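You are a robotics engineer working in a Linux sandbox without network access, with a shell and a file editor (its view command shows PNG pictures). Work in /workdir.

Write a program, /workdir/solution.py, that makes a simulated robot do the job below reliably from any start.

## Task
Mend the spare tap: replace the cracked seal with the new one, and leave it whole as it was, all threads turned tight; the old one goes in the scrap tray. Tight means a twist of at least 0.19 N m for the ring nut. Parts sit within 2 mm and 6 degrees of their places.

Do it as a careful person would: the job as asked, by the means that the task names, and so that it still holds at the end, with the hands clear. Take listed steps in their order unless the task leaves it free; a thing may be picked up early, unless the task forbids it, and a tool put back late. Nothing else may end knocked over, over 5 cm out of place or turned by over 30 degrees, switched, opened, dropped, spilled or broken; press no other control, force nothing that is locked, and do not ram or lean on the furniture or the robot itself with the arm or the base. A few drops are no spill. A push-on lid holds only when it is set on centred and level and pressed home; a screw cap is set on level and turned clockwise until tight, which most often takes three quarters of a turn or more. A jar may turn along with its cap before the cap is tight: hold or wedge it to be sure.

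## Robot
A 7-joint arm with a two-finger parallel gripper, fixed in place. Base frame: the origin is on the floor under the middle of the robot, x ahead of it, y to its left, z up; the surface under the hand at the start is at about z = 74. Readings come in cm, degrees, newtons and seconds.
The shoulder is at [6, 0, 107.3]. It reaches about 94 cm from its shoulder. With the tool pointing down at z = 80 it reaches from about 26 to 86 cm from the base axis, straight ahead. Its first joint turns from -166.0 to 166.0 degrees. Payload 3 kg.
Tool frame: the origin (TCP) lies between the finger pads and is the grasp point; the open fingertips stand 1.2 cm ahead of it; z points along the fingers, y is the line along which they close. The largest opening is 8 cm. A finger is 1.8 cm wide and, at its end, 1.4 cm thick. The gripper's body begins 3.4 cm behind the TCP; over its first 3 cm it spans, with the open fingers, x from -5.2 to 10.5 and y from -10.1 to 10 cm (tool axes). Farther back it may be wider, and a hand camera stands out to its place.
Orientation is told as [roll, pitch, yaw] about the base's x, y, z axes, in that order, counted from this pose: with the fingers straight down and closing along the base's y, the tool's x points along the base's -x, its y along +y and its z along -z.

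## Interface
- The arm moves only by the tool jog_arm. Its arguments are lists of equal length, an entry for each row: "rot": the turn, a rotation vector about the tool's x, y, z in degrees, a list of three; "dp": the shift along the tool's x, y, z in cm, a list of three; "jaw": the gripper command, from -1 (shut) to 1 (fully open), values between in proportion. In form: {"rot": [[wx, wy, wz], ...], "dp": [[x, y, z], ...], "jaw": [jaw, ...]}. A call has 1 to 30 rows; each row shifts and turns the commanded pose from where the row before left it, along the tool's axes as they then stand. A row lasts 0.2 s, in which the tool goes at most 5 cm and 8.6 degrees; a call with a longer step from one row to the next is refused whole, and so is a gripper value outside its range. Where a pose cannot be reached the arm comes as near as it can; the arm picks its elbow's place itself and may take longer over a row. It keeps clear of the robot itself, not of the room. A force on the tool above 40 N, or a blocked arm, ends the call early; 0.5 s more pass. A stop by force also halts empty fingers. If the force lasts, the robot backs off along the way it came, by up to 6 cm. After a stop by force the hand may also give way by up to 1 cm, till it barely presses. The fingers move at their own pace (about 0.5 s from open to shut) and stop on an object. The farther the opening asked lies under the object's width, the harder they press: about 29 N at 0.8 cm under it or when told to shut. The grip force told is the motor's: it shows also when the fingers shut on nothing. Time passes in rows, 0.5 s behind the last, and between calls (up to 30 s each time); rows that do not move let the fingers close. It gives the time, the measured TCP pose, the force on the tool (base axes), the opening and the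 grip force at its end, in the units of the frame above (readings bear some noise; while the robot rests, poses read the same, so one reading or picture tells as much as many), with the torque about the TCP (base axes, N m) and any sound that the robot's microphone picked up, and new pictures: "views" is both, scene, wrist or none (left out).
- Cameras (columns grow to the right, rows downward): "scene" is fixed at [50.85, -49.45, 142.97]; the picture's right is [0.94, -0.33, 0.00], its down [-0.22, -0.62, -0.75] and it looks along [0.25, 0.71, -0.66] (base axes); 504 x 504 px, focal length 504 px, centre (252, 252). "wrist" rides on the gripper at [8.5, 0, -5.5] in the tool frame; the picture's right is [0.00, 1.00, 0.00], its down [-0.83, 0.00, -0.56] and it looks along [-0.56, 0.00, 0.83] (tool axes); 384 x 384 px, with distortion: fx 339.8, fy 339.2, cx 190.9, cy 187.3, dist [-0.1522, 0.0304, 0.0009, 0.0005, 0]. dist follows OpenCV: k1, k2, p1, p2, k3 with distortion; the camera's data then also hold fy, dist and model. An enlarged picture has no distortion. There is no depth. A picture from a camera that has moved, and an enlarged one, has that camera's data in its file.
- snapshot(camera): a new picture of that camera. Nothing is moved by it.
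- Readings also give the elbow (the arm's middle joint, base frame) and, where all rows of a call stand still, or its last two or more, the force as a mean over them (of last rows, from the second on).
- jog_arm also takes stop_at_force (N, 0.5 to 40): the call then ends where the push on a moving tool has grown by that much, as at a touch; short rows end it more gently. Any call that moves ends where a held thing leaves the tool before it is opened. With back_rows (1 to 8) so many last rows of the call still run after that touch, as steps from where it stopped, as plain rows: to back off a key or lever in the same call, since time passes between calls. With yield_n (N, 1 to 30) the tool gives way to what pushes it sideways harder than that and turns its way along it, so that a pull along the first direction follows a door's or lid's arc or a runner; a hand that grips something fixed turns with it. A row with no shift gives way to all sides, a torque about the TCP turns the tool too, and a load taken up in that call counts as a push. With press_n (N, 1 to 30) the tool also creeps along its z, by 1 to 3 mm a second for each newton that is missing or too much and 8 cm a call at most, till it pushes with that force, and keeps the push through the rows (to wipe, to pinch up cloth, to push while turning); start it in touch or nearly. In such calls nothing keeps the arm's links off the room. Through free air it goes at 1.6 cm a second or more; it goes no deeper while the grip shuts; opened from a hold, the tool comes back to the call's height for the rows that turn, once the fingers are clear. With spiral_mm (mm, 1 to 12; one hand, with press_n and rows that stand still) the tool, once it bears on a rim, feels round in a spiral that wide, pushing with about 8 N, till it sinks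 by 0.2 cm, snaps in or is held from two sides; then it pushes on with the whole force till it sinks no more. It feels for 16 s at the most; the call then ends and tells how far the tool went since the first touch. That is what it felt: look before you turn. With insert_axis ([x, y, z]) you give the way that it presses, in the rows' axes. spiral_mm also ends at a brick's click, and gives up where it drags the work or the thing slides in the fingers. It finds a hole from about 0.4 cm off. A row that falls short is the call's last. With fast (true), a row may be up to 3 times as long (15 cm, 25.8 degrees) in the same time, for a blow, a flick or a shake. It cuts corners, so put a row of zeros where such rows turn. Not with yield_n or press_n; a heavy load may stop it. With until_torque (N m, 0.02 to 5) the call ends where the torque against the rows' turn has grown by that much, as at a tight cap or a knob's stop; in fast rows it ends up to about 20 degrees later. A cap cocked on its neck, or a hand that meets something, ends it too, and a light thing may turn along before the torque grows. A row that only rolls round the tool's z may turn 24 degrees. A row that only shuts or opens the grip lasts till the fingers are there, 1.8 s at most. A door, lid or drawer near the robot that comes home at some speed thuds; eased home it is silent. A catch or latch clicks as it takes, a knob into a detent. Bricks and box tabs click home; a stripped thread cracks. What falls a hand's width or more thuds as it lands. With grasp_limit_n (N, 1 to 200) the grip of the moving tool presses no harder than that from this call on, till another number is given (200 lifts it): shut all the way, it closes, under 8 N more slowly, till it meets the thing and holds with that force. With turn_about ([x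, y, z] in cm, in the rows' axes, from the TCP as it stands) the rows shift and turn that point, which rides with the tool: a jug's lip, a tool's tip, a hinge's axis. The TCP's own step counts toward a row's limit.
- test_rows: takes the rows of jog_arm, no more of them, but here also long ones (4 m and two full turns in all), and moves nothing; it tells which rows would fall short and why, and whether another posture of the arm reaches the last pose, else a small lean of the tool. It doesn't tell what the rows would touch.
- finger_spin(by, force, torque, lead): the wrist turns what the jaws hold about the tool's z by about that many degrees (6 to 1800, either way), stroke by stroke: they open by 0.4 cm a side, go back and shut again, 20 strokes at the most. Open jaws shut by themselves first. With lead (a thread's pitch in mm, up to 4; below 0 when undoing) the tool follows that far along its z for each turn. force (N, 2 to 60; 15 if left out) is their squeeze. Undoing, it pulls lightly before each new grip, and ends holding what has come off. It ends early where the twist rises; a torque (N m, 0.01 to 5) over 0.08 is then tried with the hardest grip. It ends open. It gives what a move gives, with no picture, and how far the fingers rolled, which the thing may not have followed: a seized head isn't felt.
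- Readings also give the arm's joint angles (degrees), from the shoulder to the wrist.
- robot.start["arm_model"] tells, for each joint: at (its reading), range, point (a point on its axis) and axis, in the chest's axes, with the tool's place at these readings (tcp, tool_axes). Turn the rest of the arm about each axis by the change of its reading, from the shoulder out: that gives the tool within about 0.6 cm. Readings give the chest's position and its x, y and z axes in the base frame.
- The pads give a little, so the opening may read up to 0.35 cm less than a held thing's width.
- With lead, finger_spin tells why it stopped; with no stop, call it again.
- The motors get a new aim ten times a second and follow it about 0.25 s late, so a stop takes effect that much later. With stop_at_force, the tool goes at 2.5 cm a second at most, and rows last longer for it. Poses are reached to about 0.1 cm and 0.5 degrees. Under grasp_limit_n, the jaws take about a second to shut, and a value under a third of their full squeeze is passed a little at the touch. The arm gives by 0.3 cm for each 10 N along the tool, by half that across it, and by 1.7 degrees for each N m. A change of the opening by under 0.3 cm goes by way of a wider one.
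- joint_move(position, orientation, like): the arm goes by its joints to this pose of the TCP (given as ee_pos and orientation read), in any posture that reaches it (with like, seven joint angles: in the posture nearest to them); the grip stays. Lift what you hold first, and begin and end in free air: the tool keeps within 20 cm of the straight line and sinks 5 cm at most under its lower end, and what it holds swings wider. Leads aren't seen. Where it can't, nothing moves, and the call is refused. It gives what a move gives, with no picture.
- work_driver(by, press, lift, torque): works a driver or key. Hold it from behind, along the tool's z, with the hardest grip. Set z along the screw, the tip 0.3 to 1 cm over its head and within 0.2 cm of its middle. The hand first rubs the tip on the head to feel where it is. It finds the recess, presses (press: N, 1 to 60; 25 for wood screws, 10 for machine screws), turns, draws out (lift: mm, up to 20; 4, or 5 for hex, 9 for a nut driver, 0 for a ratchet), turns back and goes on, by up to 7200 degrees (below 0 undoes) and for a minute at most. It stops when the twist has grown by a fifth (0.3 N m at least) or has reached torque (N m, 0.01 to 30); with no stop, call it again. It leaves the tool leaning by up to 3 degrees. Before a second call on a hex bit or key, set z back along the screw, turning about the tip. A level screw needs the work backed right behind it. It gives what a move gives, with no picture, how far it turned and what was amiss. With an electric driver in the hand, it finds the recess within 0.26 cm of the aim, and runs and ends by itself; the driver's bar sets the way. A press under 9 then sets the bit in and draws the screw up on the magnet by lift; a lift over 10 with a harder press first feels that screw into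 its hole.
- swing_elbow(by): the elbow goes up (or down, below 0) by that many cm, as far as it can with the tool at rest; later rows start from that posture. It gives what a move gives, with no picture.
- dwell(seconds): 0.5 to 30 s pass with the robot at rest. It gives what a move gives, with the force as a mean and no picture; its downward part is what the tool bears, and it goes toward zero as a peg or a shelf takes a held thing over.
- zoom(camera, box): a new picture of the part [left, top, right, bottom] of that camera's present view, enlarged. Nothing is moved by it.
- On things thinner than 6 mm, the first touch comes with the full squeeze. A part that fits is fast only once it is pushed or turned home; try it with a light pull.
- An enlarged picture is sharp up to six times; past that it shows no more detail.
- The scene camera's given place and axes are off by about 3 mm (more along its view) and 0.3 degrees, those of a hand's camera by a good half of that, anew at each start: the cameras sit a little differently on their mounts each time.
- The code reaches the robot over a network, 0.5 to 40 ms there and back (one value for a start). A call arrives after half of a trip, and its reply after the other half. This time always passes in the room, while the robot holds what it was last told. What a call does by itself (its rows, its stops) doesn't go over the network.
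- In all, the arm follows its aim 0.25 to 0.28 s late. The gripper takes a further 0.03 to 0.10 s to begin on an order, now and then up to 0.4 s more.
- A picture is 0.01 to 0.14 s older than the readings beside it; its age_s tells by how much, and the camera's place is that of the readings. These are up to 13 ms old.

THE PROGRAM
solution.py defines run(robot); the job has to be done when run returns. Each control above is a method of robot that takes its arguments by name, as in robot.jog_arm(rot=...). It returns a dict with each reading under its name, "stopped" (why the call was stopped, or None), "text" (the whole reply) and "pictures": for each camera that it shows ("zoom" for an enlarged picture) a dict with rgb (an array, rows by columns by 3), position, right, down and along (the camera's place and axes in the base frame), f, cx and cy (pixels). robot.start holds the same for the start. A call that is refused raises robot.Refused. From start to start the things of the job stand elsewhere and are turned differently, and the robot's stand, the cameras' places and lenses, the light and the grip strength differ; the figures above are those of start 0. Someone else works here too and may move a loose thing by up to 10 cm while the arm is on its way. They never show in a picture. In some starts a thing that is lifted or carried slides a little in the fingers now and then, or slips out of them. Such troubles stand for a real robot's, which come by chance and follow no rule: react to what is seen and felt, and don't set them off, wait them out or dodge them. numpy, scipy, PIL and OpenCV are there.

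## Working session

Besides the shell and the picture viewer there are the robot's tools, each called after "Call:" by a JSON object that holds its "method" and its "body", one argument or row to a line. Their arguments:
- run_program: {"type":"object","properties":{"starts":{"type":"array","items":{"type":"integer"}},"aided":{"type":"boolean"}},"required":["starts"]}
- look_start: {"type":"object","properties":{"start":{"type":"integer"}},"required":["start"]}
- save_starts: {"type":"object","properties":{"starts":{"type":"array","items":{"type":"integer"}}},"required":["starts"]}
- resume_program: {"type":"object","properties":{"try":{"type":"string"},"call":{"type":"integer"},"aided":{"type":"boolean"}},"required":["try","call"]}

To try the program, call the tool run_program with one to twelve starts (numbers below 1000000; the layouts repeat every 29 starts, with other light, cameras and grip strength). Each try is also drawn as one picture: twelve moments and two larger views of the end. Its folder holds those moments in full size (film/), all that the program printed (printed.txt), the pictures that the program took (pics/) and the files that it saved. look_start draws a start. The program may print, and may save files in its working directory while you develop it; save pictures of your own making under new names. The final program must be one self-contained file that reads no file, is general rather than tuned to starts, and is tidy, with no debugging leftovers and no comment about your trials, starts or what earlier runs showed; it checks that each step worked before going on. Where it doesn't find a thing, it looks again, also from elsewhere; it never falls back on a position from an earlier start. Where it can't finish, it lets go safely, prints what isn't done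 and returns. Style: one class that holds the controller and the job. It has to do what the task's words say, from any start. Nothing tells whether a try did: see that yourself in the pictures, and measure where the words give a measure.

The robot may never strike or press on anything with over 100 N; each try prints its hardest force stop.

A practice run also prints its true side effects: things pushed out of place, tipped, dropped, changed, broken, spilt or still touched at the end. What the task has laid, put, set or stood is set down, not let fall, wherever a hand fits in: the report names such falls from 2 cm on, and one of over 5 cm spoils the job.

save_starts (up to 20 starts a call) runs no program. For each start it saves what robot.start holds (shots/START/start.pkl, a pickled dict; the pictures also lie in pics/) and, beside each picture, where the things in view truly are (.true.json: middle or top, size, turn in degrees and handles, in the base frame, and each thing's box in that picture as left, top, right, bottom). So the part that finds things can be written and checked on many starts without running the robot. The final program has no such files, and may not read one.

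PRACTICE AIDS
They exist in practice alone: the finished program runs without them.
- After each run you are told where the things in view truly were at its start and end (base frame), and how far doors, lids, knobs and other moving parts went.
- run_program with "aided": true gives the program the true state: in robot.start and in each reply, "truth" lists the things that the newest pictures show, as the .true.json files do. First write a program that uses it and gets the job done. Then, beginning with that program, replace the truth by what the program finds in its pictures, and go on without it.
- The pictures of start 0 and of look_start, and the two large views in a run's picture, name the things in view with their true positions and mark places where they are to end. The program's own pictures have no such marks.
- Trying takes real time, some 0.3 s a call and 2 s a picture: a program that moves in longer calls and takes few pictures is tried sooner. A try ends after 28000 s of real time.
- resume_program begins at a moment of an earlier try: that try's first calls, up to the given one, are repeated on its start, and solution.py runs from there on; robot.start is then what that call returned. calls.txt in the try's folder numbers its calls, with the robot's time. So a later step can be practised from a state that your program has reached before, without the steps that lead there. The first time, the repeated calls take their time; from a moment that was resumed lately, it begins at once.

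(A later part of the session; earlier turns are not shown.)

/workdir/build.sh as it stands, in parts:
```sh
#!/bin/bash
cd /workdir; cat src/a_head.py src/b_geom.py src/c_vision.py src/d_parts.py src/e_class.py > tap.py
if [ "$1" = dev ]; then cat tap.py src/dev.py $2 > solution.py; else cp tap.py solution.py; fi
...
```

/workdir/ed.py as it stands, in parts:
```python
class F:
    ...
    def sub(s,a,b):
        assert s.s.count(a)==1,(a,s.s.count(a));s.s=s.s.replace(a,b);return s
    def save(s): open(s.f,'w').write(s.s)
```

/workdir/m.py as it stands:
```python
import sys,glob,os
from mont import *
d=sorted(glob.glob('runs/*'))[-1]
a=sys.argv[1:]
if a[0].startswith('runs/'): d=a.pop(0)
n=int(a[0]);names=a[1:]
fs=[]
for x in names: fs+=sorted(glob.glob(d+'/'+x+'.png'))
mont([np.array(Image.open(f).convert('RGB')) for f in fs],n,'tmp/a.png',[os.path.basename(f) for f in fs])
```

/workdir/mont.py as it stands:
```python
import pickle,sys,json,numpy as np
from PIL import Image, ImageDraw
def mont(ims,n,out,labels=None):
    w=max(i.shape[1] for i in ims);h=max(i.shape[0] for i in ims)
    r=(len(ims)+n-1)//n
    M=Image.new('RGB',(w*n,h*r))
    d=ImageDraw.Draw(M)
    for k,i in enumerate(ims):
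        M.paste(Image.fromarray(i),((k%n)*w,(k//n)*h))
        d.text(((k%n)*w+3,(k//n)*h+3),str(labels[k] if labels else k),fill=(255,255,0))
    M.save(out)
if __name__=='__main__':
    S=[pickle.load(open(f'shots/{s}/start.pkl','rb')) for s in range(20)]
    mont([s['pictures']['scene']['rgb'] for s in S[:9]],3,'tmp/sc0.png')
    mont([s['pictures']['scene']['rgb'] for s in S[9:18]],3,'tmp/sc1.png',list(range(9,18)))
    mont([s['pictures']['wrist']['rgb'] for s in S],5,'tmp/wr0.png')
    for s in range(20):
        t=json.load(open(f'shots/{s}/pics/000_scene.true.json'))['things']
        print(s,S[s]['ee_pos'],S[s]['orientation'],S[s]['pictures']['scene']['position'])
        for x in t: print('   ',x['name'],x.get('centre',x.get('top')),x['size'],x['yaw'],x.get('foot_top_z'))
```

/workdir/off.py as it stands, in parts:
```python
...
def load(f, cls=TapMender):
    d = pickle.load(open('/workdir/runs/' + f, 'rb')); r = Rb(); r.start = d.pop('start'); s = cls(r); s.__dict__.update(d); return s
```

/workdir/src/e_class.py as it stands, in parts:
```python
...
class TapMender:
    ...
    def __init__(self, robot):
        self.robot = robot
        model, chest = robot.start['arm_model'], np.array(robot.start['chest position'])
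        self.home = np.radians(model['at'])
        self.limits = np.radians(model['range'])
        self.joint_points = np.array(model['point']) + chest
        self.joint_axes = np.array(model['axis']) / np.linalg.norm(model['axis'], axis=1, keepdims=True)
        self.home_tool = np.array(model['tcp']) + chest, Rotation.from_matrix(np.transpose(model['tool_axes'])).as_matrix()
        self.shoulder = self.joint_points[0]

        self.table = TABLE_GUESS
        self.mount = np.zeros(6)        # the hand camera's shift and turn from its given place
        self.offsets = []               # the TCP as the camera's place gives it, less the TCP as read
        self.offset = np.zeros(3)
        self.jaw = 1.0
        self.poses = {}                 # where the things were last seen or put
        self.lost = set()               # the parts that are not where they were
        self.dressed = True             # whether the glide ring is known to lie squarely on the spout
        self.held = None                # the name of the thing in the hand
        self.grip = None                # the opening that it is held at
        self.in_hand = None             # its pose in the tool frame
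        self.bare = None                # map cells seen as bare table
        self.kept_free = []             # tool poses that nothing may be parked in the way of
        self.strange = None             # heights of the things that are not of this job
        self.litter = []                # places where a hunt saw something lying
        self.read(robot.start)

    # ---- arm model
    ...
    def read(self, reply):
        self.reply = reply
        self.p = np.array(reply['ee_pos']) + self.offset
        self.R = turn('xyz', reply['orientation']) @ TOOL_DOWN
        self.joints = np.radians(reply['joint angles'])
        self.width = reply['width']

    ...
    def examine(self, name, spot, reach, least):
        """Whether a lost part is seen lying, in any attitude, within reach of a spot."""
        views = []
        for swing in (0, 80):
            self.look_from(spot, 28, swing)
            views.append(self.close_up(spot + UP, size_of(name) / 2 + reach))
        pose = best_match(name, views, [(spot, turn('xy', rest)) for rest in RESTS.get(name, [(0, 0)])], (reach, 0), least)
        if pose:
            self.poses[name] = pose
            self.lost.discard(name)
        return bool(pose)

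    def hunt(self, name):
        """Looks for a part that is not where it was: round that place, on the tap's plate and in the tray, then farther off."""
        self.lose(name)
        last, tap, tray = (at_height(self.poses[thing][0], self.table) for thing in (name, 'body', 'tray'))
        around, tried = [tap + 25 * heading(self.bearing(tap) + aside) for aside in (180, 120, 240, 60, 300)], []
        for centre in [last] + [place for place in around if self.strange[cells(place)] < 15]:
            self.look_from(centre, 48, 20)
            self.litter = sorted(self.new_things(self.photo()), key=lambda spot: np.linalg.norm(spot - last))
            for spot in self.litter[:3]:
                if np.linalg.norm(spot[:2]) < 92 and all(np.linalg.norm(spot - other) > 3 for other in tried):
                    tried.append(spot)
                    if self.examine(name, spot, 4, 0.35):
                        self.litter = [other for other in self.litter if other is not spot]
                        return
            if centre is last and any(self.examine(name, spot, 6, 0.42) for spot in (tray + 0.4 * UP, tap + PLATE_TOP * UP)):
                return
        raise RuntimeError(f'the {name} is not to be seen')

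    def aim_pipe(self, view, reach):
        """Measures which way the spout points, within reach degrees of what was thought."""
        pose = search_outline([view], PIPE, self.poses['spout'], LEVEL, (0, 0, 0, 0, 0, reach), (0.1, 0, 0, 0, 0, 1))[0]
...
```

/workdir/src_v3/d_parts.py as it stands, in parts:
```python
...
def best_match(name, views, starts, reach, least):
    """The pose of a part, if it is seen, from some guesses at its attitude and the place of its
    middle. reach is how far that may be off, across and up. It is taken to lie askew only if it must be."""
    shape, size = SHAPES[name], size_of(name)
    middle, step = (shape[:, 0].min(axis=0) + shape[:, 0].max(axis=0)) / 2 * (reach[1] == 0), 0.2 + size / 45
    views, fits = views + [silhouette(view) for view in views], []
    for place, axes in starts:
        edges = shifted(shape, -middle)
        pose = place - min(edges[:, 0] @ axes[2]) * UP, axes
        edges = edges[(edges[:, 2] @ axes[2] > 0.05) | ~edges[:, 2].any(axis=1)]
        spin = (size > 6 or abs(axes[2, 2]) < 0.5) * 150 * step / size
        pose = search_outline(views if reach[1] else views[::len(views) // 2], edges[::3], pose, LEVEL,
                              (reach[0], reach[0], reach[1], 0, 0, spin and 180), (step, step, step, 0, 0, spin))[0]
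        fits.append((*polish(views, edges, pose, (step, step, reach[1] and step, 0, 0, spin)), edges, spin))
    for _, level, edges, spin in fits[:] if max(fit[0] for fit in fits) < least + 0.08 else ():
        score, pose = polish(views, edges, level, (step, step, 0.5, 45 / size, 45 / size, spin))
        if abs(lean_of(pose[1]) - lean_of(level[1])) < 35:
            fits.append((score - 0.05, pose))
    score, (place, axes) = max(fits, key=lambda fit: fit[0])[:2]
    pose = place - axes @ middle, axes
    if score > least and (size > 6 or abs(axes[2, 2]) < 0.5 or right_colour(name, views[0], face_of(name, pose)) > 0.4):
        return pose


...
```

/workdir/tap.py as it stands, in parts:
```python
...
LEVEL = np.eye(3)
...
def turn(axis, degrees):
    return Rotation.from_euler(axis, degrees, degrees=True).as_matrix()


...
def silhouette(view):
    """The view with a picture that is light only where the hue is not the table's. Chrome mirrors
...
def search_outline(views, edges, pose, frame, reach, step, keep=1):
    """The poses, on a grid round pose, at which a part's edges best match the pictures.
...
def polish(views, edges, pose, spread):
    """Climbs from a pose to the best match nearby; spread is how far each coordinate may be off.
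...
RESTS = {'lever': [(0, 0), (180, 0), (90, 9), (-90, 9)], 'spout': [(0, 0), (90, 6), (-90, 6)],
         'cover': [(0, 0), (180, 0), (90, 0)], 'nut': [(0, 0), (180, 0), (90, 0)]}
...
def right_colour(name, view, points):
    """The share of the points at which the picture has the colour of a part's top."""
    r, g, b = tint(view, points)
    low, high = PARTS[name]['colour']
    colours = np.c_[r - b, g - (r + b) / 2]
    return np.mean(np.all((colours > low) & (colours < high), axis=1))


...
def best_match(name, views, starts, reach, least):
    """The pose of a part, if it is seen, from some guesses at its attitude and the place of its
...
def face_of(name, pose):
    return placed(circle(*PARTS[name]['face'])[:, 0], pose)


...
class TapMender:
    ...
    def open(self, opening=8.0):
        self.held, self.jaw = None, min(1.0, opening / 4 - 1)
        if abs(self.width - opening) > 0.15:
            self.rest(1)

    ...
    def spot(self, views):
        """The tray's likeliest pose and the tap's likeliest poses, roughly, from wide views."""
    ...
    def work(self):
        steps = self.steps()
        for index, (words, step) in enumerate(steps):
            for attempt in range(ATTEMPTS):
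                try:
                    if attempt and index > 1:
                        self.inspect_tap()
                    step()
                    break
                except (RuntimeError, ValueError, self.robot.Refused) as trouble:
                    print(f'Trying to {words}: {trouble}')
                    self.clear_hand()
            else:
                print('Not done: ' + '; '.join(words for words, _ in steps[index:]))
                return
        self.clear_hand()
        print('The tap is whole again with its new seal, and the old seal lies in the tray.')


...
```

View /workdir/tmp/a.png

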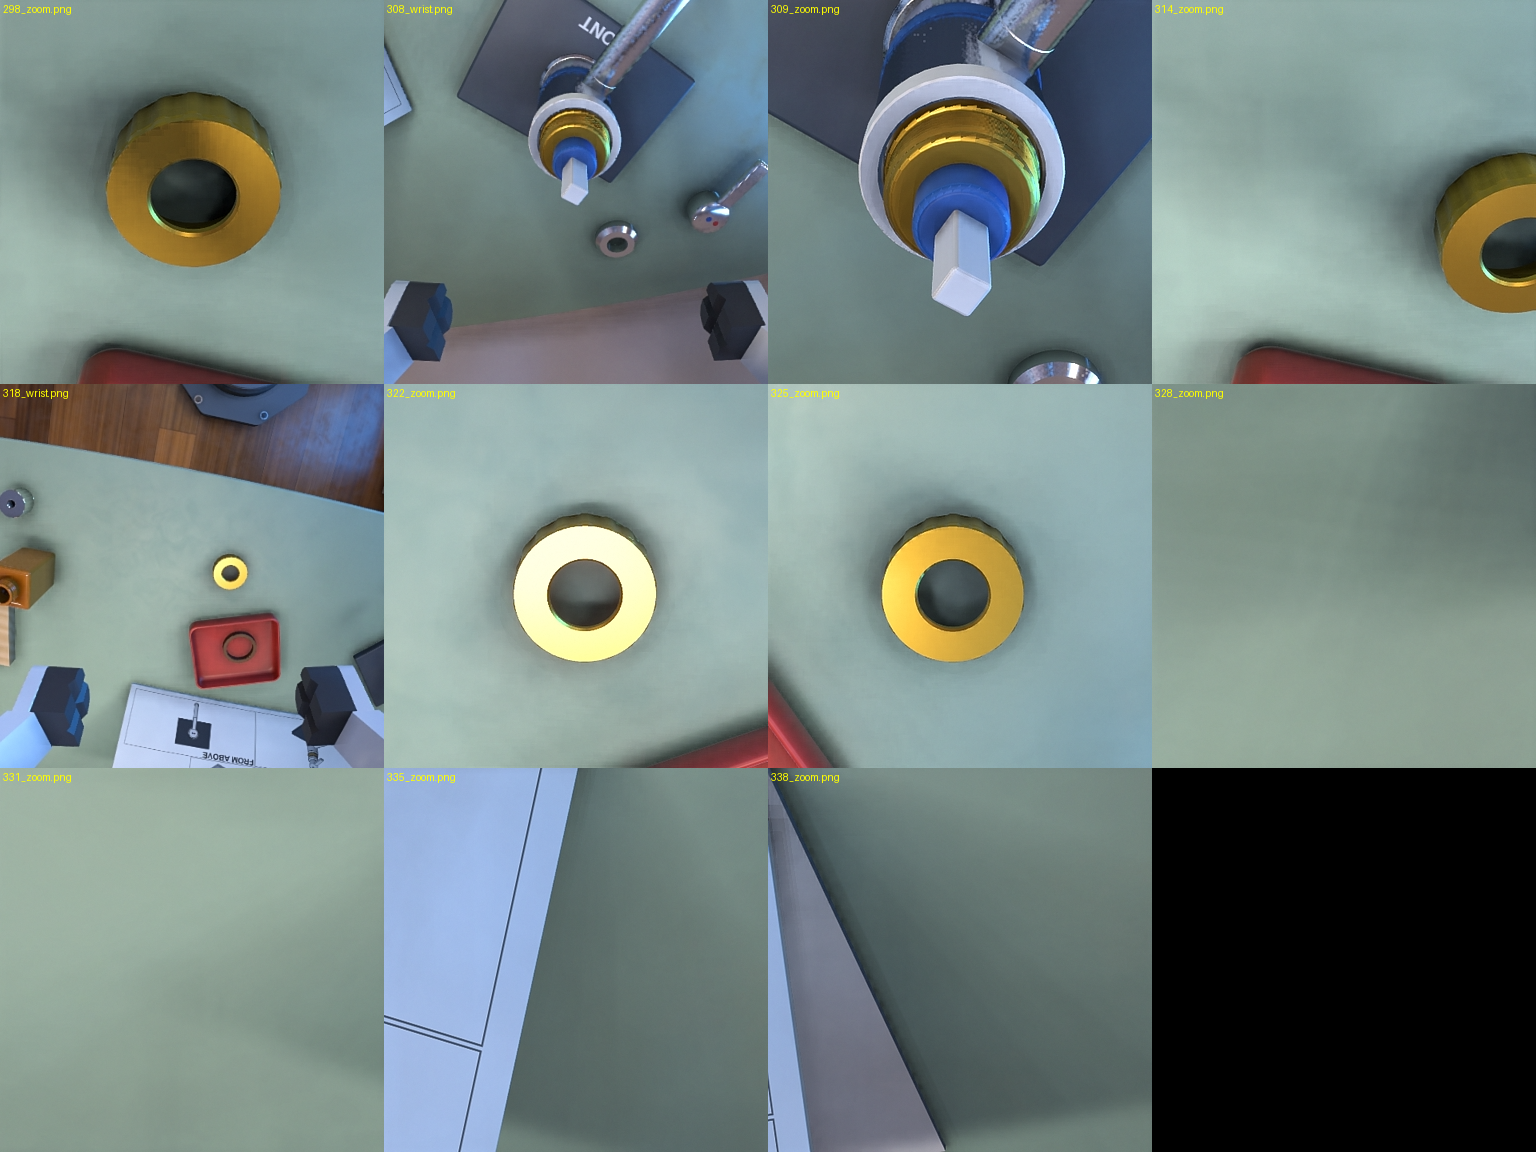

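```bash
cd /workdir && python3 - <<'E'
import json,numpy as np,tap
from PIL import Image
from scipy.spatial.transform import Rotation
for n in ('322_zoom','325_zoom','396_zoom','399_zoom'):
    j=json.load(open(f'runs/044_start1000/pics/{n}.json')); 
    if n=='322_zoom': print(j)
    v=dict(rgb=np.array(Image.open(f'runs/044_start1000/pics/{n}.png').convert('RGB')),origin=np.array(j['position']),axes=np.transpose([j['right'],j['down'],j['along']]),dist=np.zeros(5),focal=np.array([j['f'],j['f']]),centre=np.array([j['cx'],j['cy']]))
    pose=(np.array([50.4,-2.0,74]),np.eye(3))
    print(n,tap.right_colour('nut',v,tap.face_of('nut',pose)))
E
grep -l "left the fingers" runs/*/printed.txt | wc -l; for f in $(grep -l "left the fingers" runs/*/printed.txt); do d=$(dirname $f); echo $d $(grep "left the fingers" $f | sed 's/Trying to //' | tr '\n' ';') $(tail -1 $f | cut -c1-20); done
```

```text
{'position': [40.65, -1.8, 106.51], 'right': [0.0515, 0.9987, 0.0026], 'down': [0.9403, -0.0494, 0.3368], 'along': [0.3364, -0.0148, -0.9416], 'f': 988.4, 'cx': 194.7, 'cy': 249.7, 'age_s': 0.044}
322_zoom 0.225
325_zoom 1.0
396_zoom 0.0
399_zoom 1.0
29
runs/020_start2 take off the lever: the lever left the fingers; Not done: take off t
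runs/023_start3 take off the spout: the spout left the fingers; The tap is whole aga
runs/024_start19 put back the lever: the lever left the fingers; Not done: put back t
runs/024_start21 take off the spout: the spout left the fingers; Not done: take off t
runs/024_start25 put back the spout: the spout left the fingers; Not done: put back t
runs/025_start2 take off the lever: the lever left the fingers; Not done: take off t
runs/025_start26 take off the cover: the cover left the fingers; The tap is whole aga
runs/025_start28 take off the spout: the spout left the fingers; The tap is whole aga
runs/026_start19 put back the lever: the lever left the fingers; The tap is whole aga
runs/027_start21 take off the spout: the spout left the fingers; The tap is whole aga
runs/028_start21 put the old seal in the tray: the old seal left the fingers; The tap is whole aga
runs/030_start10 take off the lever: the lever left the fingers;take off the cover: the cover left the fingers; Not done: take off t
runs/030_start12 take off the lever: the lever left the fingers;take off the cover: the cover left the fingers;take off the nut: the nut left the fingers;take off the spout: the spout left the fingers; Not done: take off t
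runs/030_start27 take off the lever: the lever left the fingers; Not done: take off t
runs/030_start28 take off the lever: the lever left the fingers; Not done: take off t
runs/030_start4 take off the lever: the lever left the fingers; Not done: take off t
runs/030_start7 take off the lever: the lever left the fingers; Not done: take off t
runs/032_start10 take off the lever: the lever left the fingers; Not done: take off t
runs/032_start27 take off the lever: the lever left the fingers; Not done: take off t
runs/033_start10 take off the lever: the lever left the fingers;take off the lever: the lever left the fingers;take off the spout: the spout left the fingers; Not done: take off t
runs/033_start27 take off the lever: the lever left the fingers;take off the lever: the lever left the fingers;take off the spout: the spout left the fingers; The tap is whole aga
runs/034_start4 take off the lever: the lever left the fingers;take off the cover: the cover left the fingers; Not done: take off t
runs/034_start7 take off the lever: the lever left the fingers;take off the cover: the cover left the fingers;take off the spout: the spout left the fingers; Not done: take off t
runs/035_start29 put back the cover: the cover left the fingers; The tap is whole aga
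runs/041_start47 take off the cover: the cover left the fingers;take off the cover: the cover left the fingers; The tap is whole aga
runs/041_start51 take off the cover: the cover left the fingers; The tap is whole aga
runs/044_start1004 put back the lever: the lever left the fingers; The tap is whole aga
runs/044_start1007 take off the lever: the lever left the fingers; Not done: take off t
runs/044_start1009 put back the cover: the cover left the fingers; The tap is whole aga
```

```bash
cd /workdir && grep -h parking_place runs/045_start1007/log.txt; ls runs/045_start1007/map*; python3 m.py runs/044_start1007 3 'pics/04[5-9]*' 'pics/05*' 'pics/06[0-9]*' 'film/0[345]*'; ls runs/044_start1007/film; ls runs/044_start1007/pics/*.png | sed 's/.*\///' | head -30 | tr '\n' ' '
```

```text
  68.3   parking_place ('[69.59 23.44 74.  ] az -178.3', 'clear 8.7') 
  99.2   parking_place ('[ 71.55 -18.56  74.  ] az -158.4', 'clear 4.2') 
 213.4   parking_place ('[55.55 17.42 74.  ] az 163.9', 'clear 4.0') 
 255.0   parking_place ('[ 63.57 -10.54  74.  ] az 145.2', 'clear 9.0') 
runs/045_start1007/map016.png
runs/045_start1007/map018.png
runs/045_start1007/map022.png
runs/045_start1007/map026.png
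runs/045_start1007/map031.png
00_0s.png
01_10s.png
02_29s.png
03_43s.png
04_64s.png
05_82s.png
06_137s.png
07_181s.png
08_227s.png
09_276s.png
10_355s.png
11_422s.png
000_scene.png 000_wrist.png 001_wrist.png 002_scene.png 003_wrist.png 006_wrist.png 010_wrist.png 013_wrist.png 014_scene.png 018_zoom.png 019_wrist.png 021_zoom.png 024_zoom.png 026_zoom.png 029_zoom.png 031_zoom.png 034_zoom.png 036_zoom.png 039_zoom.png 040_wrist.png 045_wrist.png 046_zoom.png 068_wrist.png 069_zoom.png 074_wrist.png 078_zoom.png 081_zoom.png 085_zoom.png 088_zoom.png 092_wrist.png 
```

```bash
cd /workdir && python3 - <<'E'
from PIL import Image
import numpy as np
from mont import mont
ims=[np.array(Image.open('runs/045_start1007/'+f).convert('RGB').resize((840,840),Image.NEAREST))[100:500,150:650] for f in ('map016.png','map018.png','map031.png')]
ims+=[np.array(Image.open('runs/044_start1007/pics/'+f).convert('RGB')) for f in ('068_wrist.png','074_wrist.png','092_wrist.png')]
mont(ims,3,'tmp/a.png',list('abcdef'))
E
cat runs/044_start1007/pics/074_wrist.json; for r in 035_start29 041_start47 041_start51 025_start26 025_start28 023_start3 024_start19 024_start21 024_start25 020_start2 025_start2; do echo == $r; grep -n -e 'left the' -e ' hunt ' -e parking_place -e 'calibrate' runs/$r/log.txt | grep -A2 -B2 'left the' | cut -c1-170 | head -9; done
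```

```text
{"position": [57.49, 13.17, 119.28], "right": [-0.6456, 0.7636, 0.0049], "down": [0.7227, 0.6089, 0.3269], "along": [0.2466, 0.2146, -0.9451], "f": 339.8, "cx": 190.9, "cy": 187.3, "fy": 339.2, "dist": [-0.1522, 0.0304, 0.0009, 0.0005, 0], "model": "radial", "age_s": 0.034}== 035_start29
102: 331.7   parking_place ('[56.78 21.76 74.  ] az -109.7', 'clear 4.7') 
213: 685.9   hunt cover [58.83 52.65 74.  ] az 0.0 TRUE [58.7, 52.6, 74.7] yaw -35.0 tilt 0 [74.0, 75.4] [3.8s]
217: 704.6    STOP [58.9  52.8  90.31] [-0.2, -0.4, 2.3] [0.0, 0.02, -0.01] 0.63 stopped in row 9: the held thing left the tool; the commanded pose is 
218: 704.6    !! lower_onto_tap RuntimeError('the cover left the fingers')
219: 704.6   !! put_on RuntimeError('the cover left the fingers')
227: 722.0   hunt cover [58.75 52.73 74.  ] az 0.0 TRUE [58.6, 52.7, 74.7] yaw -40.0 tilt 0 [74.0, 75.4] [3.8s]
== 041_start47
10:  72.4   parking_place ('[56.9  45.83 74.  ] az 121.0', 'clear 4.0') 
24: 104.3   parking_place ('[56.9  -4.15 74.  ] az 65.6', 'clear 8.5') 
25: 110.5   STOP [57.04 -4.19 95.64] [0.6, 0.3, 0.3] [0.0, 0.03, -0.01] 0.28 stopped in row 14: the held thing left the tool; the commanded pose is
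26: 110.5   !! take_off RuntimeError('the cover left the fingers')
34: 128.3   hunt cover [57.78 -2.16 74.  ] az 0.0 TRUE [57.7, -2.2, 74.7] yaw -151.0 tilt 0 [74.0, 75.4] [5.5s]
38: 144.6   parking_place ('[54.86 19.82 74.  ] az 42.7', 'clear 3.7') 
39: 150.8   STOP [55.63 12.96 95.32] [0.3, 0.9, -0.1] [-0.01, -0.02, -0.01] 0.69 stopped in row 8: the held thing left the tool; the commanded pose is 
40: 150.8   !! take_off RuntimeError('the cover left the fingers')
48: 167.2   hunt cover [57.35  0.87 74.  ] az 0.0 TRUE [57.2, 0.8, 74.7] yaw -146.0 tilt 0 [74.0, 75.4] [5.4s]
== 041_start51
10:  73.7   parking_place ('[59.64 35.28 74.01] az -179.3', 'clear 4.2') 
24: 103.6   parking_place ('[51.61  9.28 74.01] az 61.9', 'clear 4.0') 
28: 113.7   !! take_off RuntimeError('the cover left the fingers')
36: 133.2   hunt cover [51.46  8.83 74.01] az 0.0 TRUE [51.4, 8.9, 74.7] yaw -85.0 tilt 0 [74.0, 75.4] [4.0s]
40: 149.9   parking_place ('[51.61  7.26 74.01] az 56.1', 'clear 5.0') 
== 025_start26
1:  43.8  calibrate mount [ 0.17 -0.13 -0.01  0.07 -0.11 -0.1 ] table 74.02 n 8 rms 0.59 offset [ 0.05  0.07 -0.02] body [64.03 22.02 74.02] az 153.7 TRUE [63.9, 22.0, 82
9:  72.4   parking_place ('[58.03 42.02 74.02] az 153.6', 'clear 4.0') 
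18: 104.0   STOP [64.05 22.12 92.53] [-0.2, 0.0, -0.3] [0.03, 0.0, 0.0] 2.22 stopped in row 9: the held thing left the tool; the commanded pose is 
19: 104.0   !! take_off RuntimeError('the cover left the fingers')
30: 120.1   parking_place ('[58.   44.02 74.02] az 65.8', 'clear 4.7') 
51: 241.4   parking_place ('[50.   -2.   74.02] az -173.9', 'clear 4.3') 
== 025_start28
18: 102.5   parking_place ('[27.66 50.82 74.02] az 119.8', 'clear 4.6') 
37: 209.6   parking_place ('[ 3.65 74.8  74.02] az -119.7', 'clear 4.3') 
47: 255.5   STOP [19.12 64.73 90.66] [0.7, 0.7, 0.5] [-0.04, 0.05, 0.0] 0.0 stopped in row 17: the held thing left the tool; the commanded pose is
48: 255.5   !! take_off RuntimeError('the spout left the fingers')
60: 281.8   parking_place ('[43.65 32.8  74.02] az 144.2', 'clear 4.2') 
== 023_start3
53: 210.3   parking_place ('[52.32 35.59 74.03] az -157.8', 'clear 3.9') [2.3s]
71: 249.1   parking_place ('[ 52.31 -12.42  74.03] az -113.3', 'clear 9.1') [2.1s]
72: 253.4   STOP [62.24 12.87 96.41] [0.8, -1.0, -0.2] [-0.02, 0.01, 0.01] 0.0 stopped in row 7: the held thing left the tool; the commanded pose is 
73: 253.4   !! take_off RuntimeError('the spout left the fingers')
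85: 282.8   parking_place ('[ 52.29 -12.44  74.03] az -113.9', 'clear 9.0') [2.3s]
== 024_start19
160: 219.5   parking_place ('[52.38 29.58 74.01] az 175.4', 'clear 4.9') 
175: 260.6   parking_place ('[62.37 39.6  74.01] az 169.4', 'clear 5.0') [1.9s]
303: 602.3    STOP [66.45 29.44 93.64] [-0.3, 0.5, -0.5] [-0.02, 0.02, 0.01] 0.01 stopped in row 10: the held thing left the tool; the commanded pose is
304: 602.3    !! lower_onto_tap RuntimeError('the lever left the fingers')
305: 602.3   !! put_on RuntimeError('the lever left the fingers')
469: 640.2    !! hunt RuntimeError('the lever is not to be seen')
618: 676.3    !! hunt RuntimeError('the lever is not to be seen')
== 024_start21
124: 103.5   parking_place ('[ 71.61 -18.61  74.02] az 42.8', 'clear 4.6') 
150: 215.1   parking_place ('[ 55.6  -10.62  74.02] az -176.6', 'clear 4.5') 
165: 257.1   STOP [72.6  -2.92 95.02] [-1.1, 0.2, 0.5] [0.01, 0.0, 0.02] 0.02 stopped in row 24: the held thing left the tool; the commanded pose is
166: 257.1   !! take_off RuntimeError('the spout left the fingers')
194: 301.6    !! hunt RuntimeError('the spout is not to be seen')
224: 344.6    !! hunt RuntimeError('the spout is not to be seen')
== 024_start25
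144: 222.1   parking_place ('[73.51 -7.77 73.96] az 166.6', 'clear 4.0') 
159: 263.6   parking_place ('[67.53 48.21 73.96] az 171.7', 'clear 5.5') [1.5s]
208: 407.7    STOP [62.7  49.01 94.06] [0.1, 0.4, 0.3] [0.04, -0.01, 0.01] 0.0 stopped in row 10: the held thing left the tool; the commanded pose is
209: 407.7    !! lower_onto_tap RuntimeError('the spout left the fingers')
210: 407.7   !! put_on RuntimeError('the spout left the fingers')
217: 418.3   hunt spout [65.76 48.24 73.96] az 168.2 TRUE [65.8, 48.4, 79.5] yaw -104.0 tilt 0 [79.0, 80.0] [1.8s]
274: 551.7   parking_place ('[67.54 48.21 73.96] az 169.9', 'clear 5.0') [1.7s]
== 020_start2
1:  41.1  calibrate mount [ 0.11 -0.05 -0.06 -0.15  0.18 -0.18] table 73.95 n 7 rms 0.45 offset [-0.08 -0.04 -0.01] body [74.68  8.45 73.95] az 176.5 TRUE [74.7, 8.5, 82.
9:  69.6   parking_place ('[64.68 24.45 73.95] az 177.0', 'clear 4.0') 
10:  74.6   STOP [64.73 24.58 95.65] [0.3, 0.8, 0.3] [0.01, 0.01, 0.0] 0.03 stopped in row 9: the held thing left the tool; the commanded pose is 
11:  74.6   !! take_off RuntimeError('the lever left the fingers')
14:  96.3    !! hunt RuntimeError('the lever is not to be seen')
18: 122.6    !! hunt RuntimeError('the lever is not to be seen')
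== 025_start2
1:  45.2  calibrate mount [ 0.1   0.03 -0.08  0.11  0.21 -0.1 ] table 73.99 n 8 rms 0.56 offset [-0.08 -0.04 -0.01] body [74.7   8.45 73.99] az 176.8 TRUE [74.7, 8.5, 82.
9:  72.2   parking_place ('[64.7  24.45 73.99] az 176.9', 'clear 4.0') 
10:  77.7   STOP [64.69 24.23 92.5 ] [-0.1, 0.2, 0.7] [0.0, 0.02, 0.01] 0.03 stopped in row 3: the held thing left the tool; the commanded pose is 
11:  77.7   !! take_off RuntimeError('the lever left the fingers')
16: 112.0    !! hunt RuntimeError('the lever is not to be seen')
22: 146.8    !! hunt RuntimeError('the lever is not to be seen')
```

View /workdir/tmp/a.png

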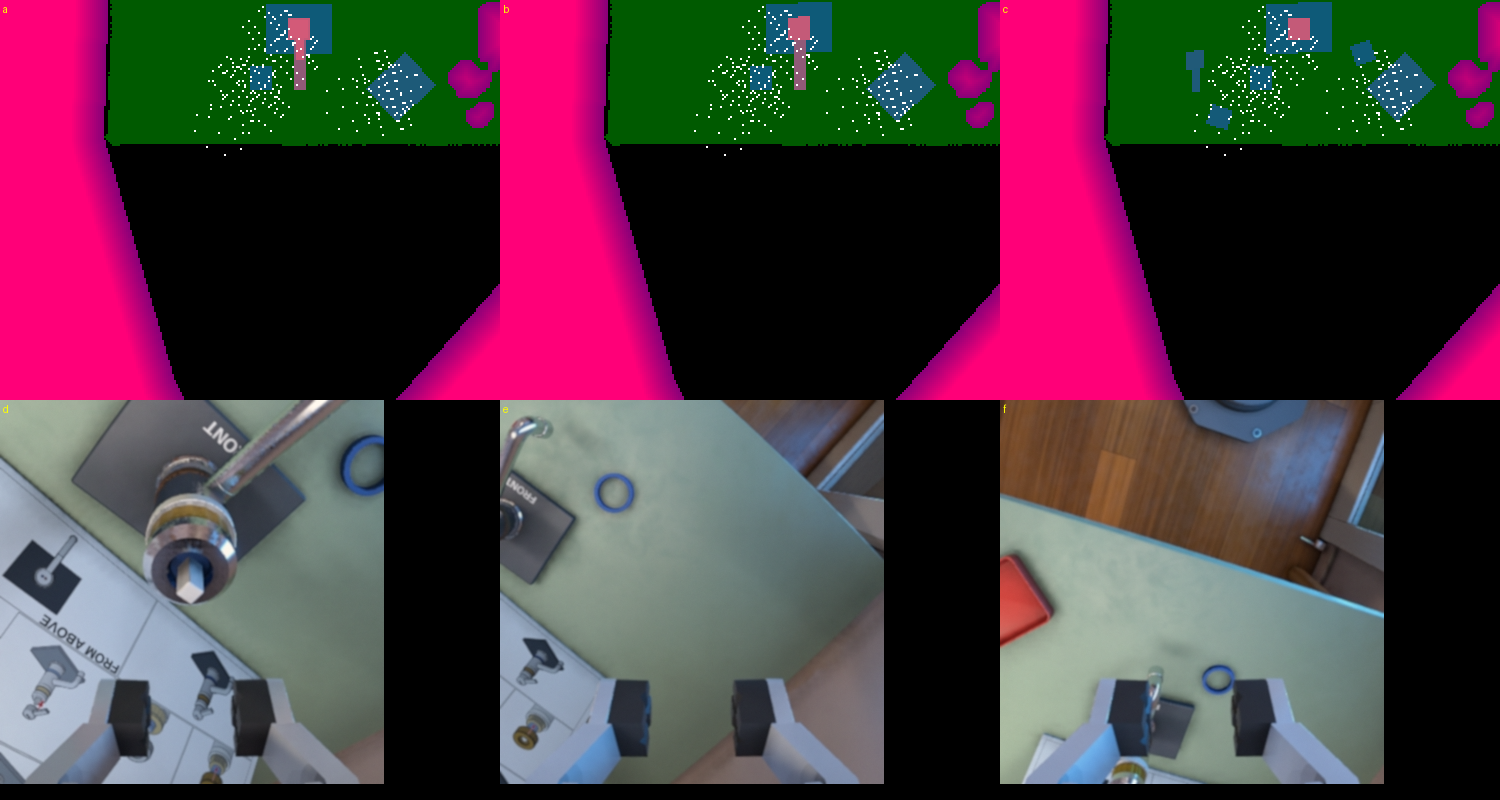

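```bash
cd /workdir && cat ed.py && PYTHONPATH=.:$PYTHONPATH python3 - <<'E'
from ed import F
F('d_parts.py').sub("""    views, fits = views + [silhouette(view) for view in views], []
""","""    pictures, fits = views + [silhouette(view) for view in views], []
""").sub("""        pose = search_outline(views if reach[1] else views[::len(views) // 2], edges[::3], pose, LEVEL,""","""        pose = search_outline(pictures if reach[1] else pictures[::len(views)], edges[::3], pose, LEVEL,""").sub("polish(views, edges, pose, (step, step, reach[1]","polish(pictures, edges, pose, (step, step, reach[1]").sub("polish(views, edges, level,","polish(pictures, edges, level,").sub("""    if score > least and (size > 6 or abs(axes[2, 2]) < 0.5 or right_colour(name, views[0], face_of(name, pose)) > 0.4):
""","""    colour = max(right_colour(name, view, face_of(name, pose)) for view in views)      # one view may be all glare
    if score > least and (size > 6 or abs(axes[2, 2]) < 0.5 or colour > 0.4):
""").save()
F('e_class.py').sub("""        self.read(robot.start)
""","""        self.side = 0                   # the hand's turn for a hunt's close views; changed after a vain hunt
        self.read(robot.start)
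""").sub("""        for swing in (0, 80):
""","""        for swing in (self.side, self.side + 80):
""").sub("""                return
        raise RuntimeError(f'the {name} is not to be seen')

    def aim_pipe""","""                return
        self.side = {0: -35, -35: 25, 25: 0}[self.side]
        raise RuntimeError(f'the {name} is not to be seen')

    def aim_pipe""").save()
E
./build.sh dev; cat tmp/lay3.py; cat res.sh
```

```text
class F:
    def __init__(s,f): s.f='/workdir/src/'+f; s.s=open(s.f).read()
    def rep(s,a,b,new):
        i=s.s.index(a);j=s.s.index(b,i) if b else len(s.s);s.s=s.s[:i]+new+s.s[j:];return s
    def sub(s,a,b):
        assert s.s.count(a)==1,(a,s.s.count(a));s.s=s.s.replace(a,b);return s
    def save(s): open(s.f,'w').write(s.s)
_done = set()
_park = TapMender.park
def _lay(s):
    name = s.held
    if name in _done or name not in WHICH or name in s.lost: return _park(s)
    _done.add(name); mode = WHICH[name]
    rng = np.random.default_rng(int(s.robot.start['pictures']['scene']['rgb'].sum()) + len(_done))
    spot, axes = s.parking_place()
    if mode == 'side':
        az = azimuth_of(s.R[:, 0])
        best = []
        for sg in (-1, 1):
            for sw in range(0, 360, 30):
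                R = turn('z', sw) @ turn_about(heading(az), sg * (86 if name == "spout" else 68)) @ s.R
                for sp in (spot, spot + 6 * heading(s.bearing(spot) - 90), spot + 6 * heading(s.bearing(spot) + 180)):
                    p = at_height(sp, s.table + hand_depth(R, 8) + 0.3)
                    best.append((min(s.clearance(p, R), 4) - 2 * s.solve(p, R, s.joints)[0] - abs(wrap(sw)) / 100, len(best), p, R))
        _, _, p, R = max(best)
        s.travel(p + 1.5 * UP, turn_about(heading(azimuth_of(R[:, 0])), 0) @ hand(azimuth_of(-R[:, 0]), -16 * (name == 'spout')))
        s.move(p + 0.5 * UP, R, spin=4); s.feel(p, R, 3)
        s.open(s.width + 3)
    elif mode in ('flip', 'edge'):
        _park(s)
        o, a = s.poses[name]
        s.poses[name] = o + BOXES[name][0][3] * UP, a @ turn('x', 180)
        if mode == 'edge':
            global rolling
            r0 = rolling; rolling = lambda n, p, ax, an: r0(n, p, ax, 0)
        TapMender.turn_over(s, name)
        if mode == 'edge': rolling = r0
        s.lose(name); L('LAID', name, mode); raise RuntimeError('laid')
    elif mode == 'cramped':
        free = distance_from((s.heights() > 0) | ~s.bare); best = []
        for k in range(400):
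            sp = s.poses['body'][0] + rng.uniform(8, 16) * heading(rng.uniform(0, 360)); ax = turn('z', rng.uniform(0, 360))
            if free[cells(placed(footprint(name), (sp, ax)))].min() > 0.4:
                p, R = s.tool_for((sp, ax))
                c = s.clearance(p, R, s.width + 0.6)
                if 0.3 < c and s.solve(p, R, s.joints)[0] < 1: best.append((c, k, p, R))
        c, _, p, R = min(best)
        s.travel(p + 18 * UP, R); s.move(p + UP, R); s.feel(p - UP, R, 3, 0.15)
        s.open(s.width + 0.6)
        s.strange = s.strange
    s.held = name; s.grip = 99; L('LAID', name, mode)
    s.check_grip()
Dev.park = _lay
#!/bin/bash
# res.sh statefile [LAST] [extra]
cd /workdir; echo "RESUME='/workdir/runs/$1'; LAST=${2:-99}; VERBOSE=${V:-False}" > tmp/x.py; [ -n "$3" ] && cat $3 >> tmp/x.py; ./build.sh dev tmp/x.py
```

```bash
cd /workdir && python3 - <<'E'
import json,numpy as np,tap
from PIL import Image
def V(n):
    j=json.load(open(f'runs/044_start1000/pics/{n}.json')); 
    return dict(rgb=np.array(Image.open(f'runs/044_start1000/pics/{n}.png').convert('RGB')),origin=np.array(j['position']),axes=np.transpose([j['right'],j['down'],j['along']]),dist=np.zeros(5),focal=np.array([j['f'],j['f']]),centre=np.array([j['cx'],j['cy']]))
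for a,b in (('322_zoom','325_zoom'),('396_zoom','399_zoom'),('328_zoom','331_zoom')):
    vs=[V(a),V(b)]; v=vs[0]; ray=v['axes']@np.r_[(192-v['centre'])/v['focal'],1]; spot=v['origin']+ray*(75-v['origin'][2])/ray[2]; spot[2]=74
    print(a,spot,tap.best_match('nut',vs,[(spot,tap.turn('xy',r)) for r in tap.RESTS['nut']],(4,0),0.35))
E
```

```text
322_zoom [49.87310681 -2.28003445 74.        ] (array([50.32442032, -2.00052704, 74.        ]), array([[1., 0., 0.],
       [0., 1., 0.],
       [0., 0., 1.]]))
396_zoom [49.80381468 -2.37427627 74.        ] (array([50.29638346, -2.01693712, 74.        ]), array([[1., 0., 0.],
       [0., 1., 0.],
       [0., 0., 1.]]))
328_zoom [ 87.8180722  -23.99990126  74.        ] None
```

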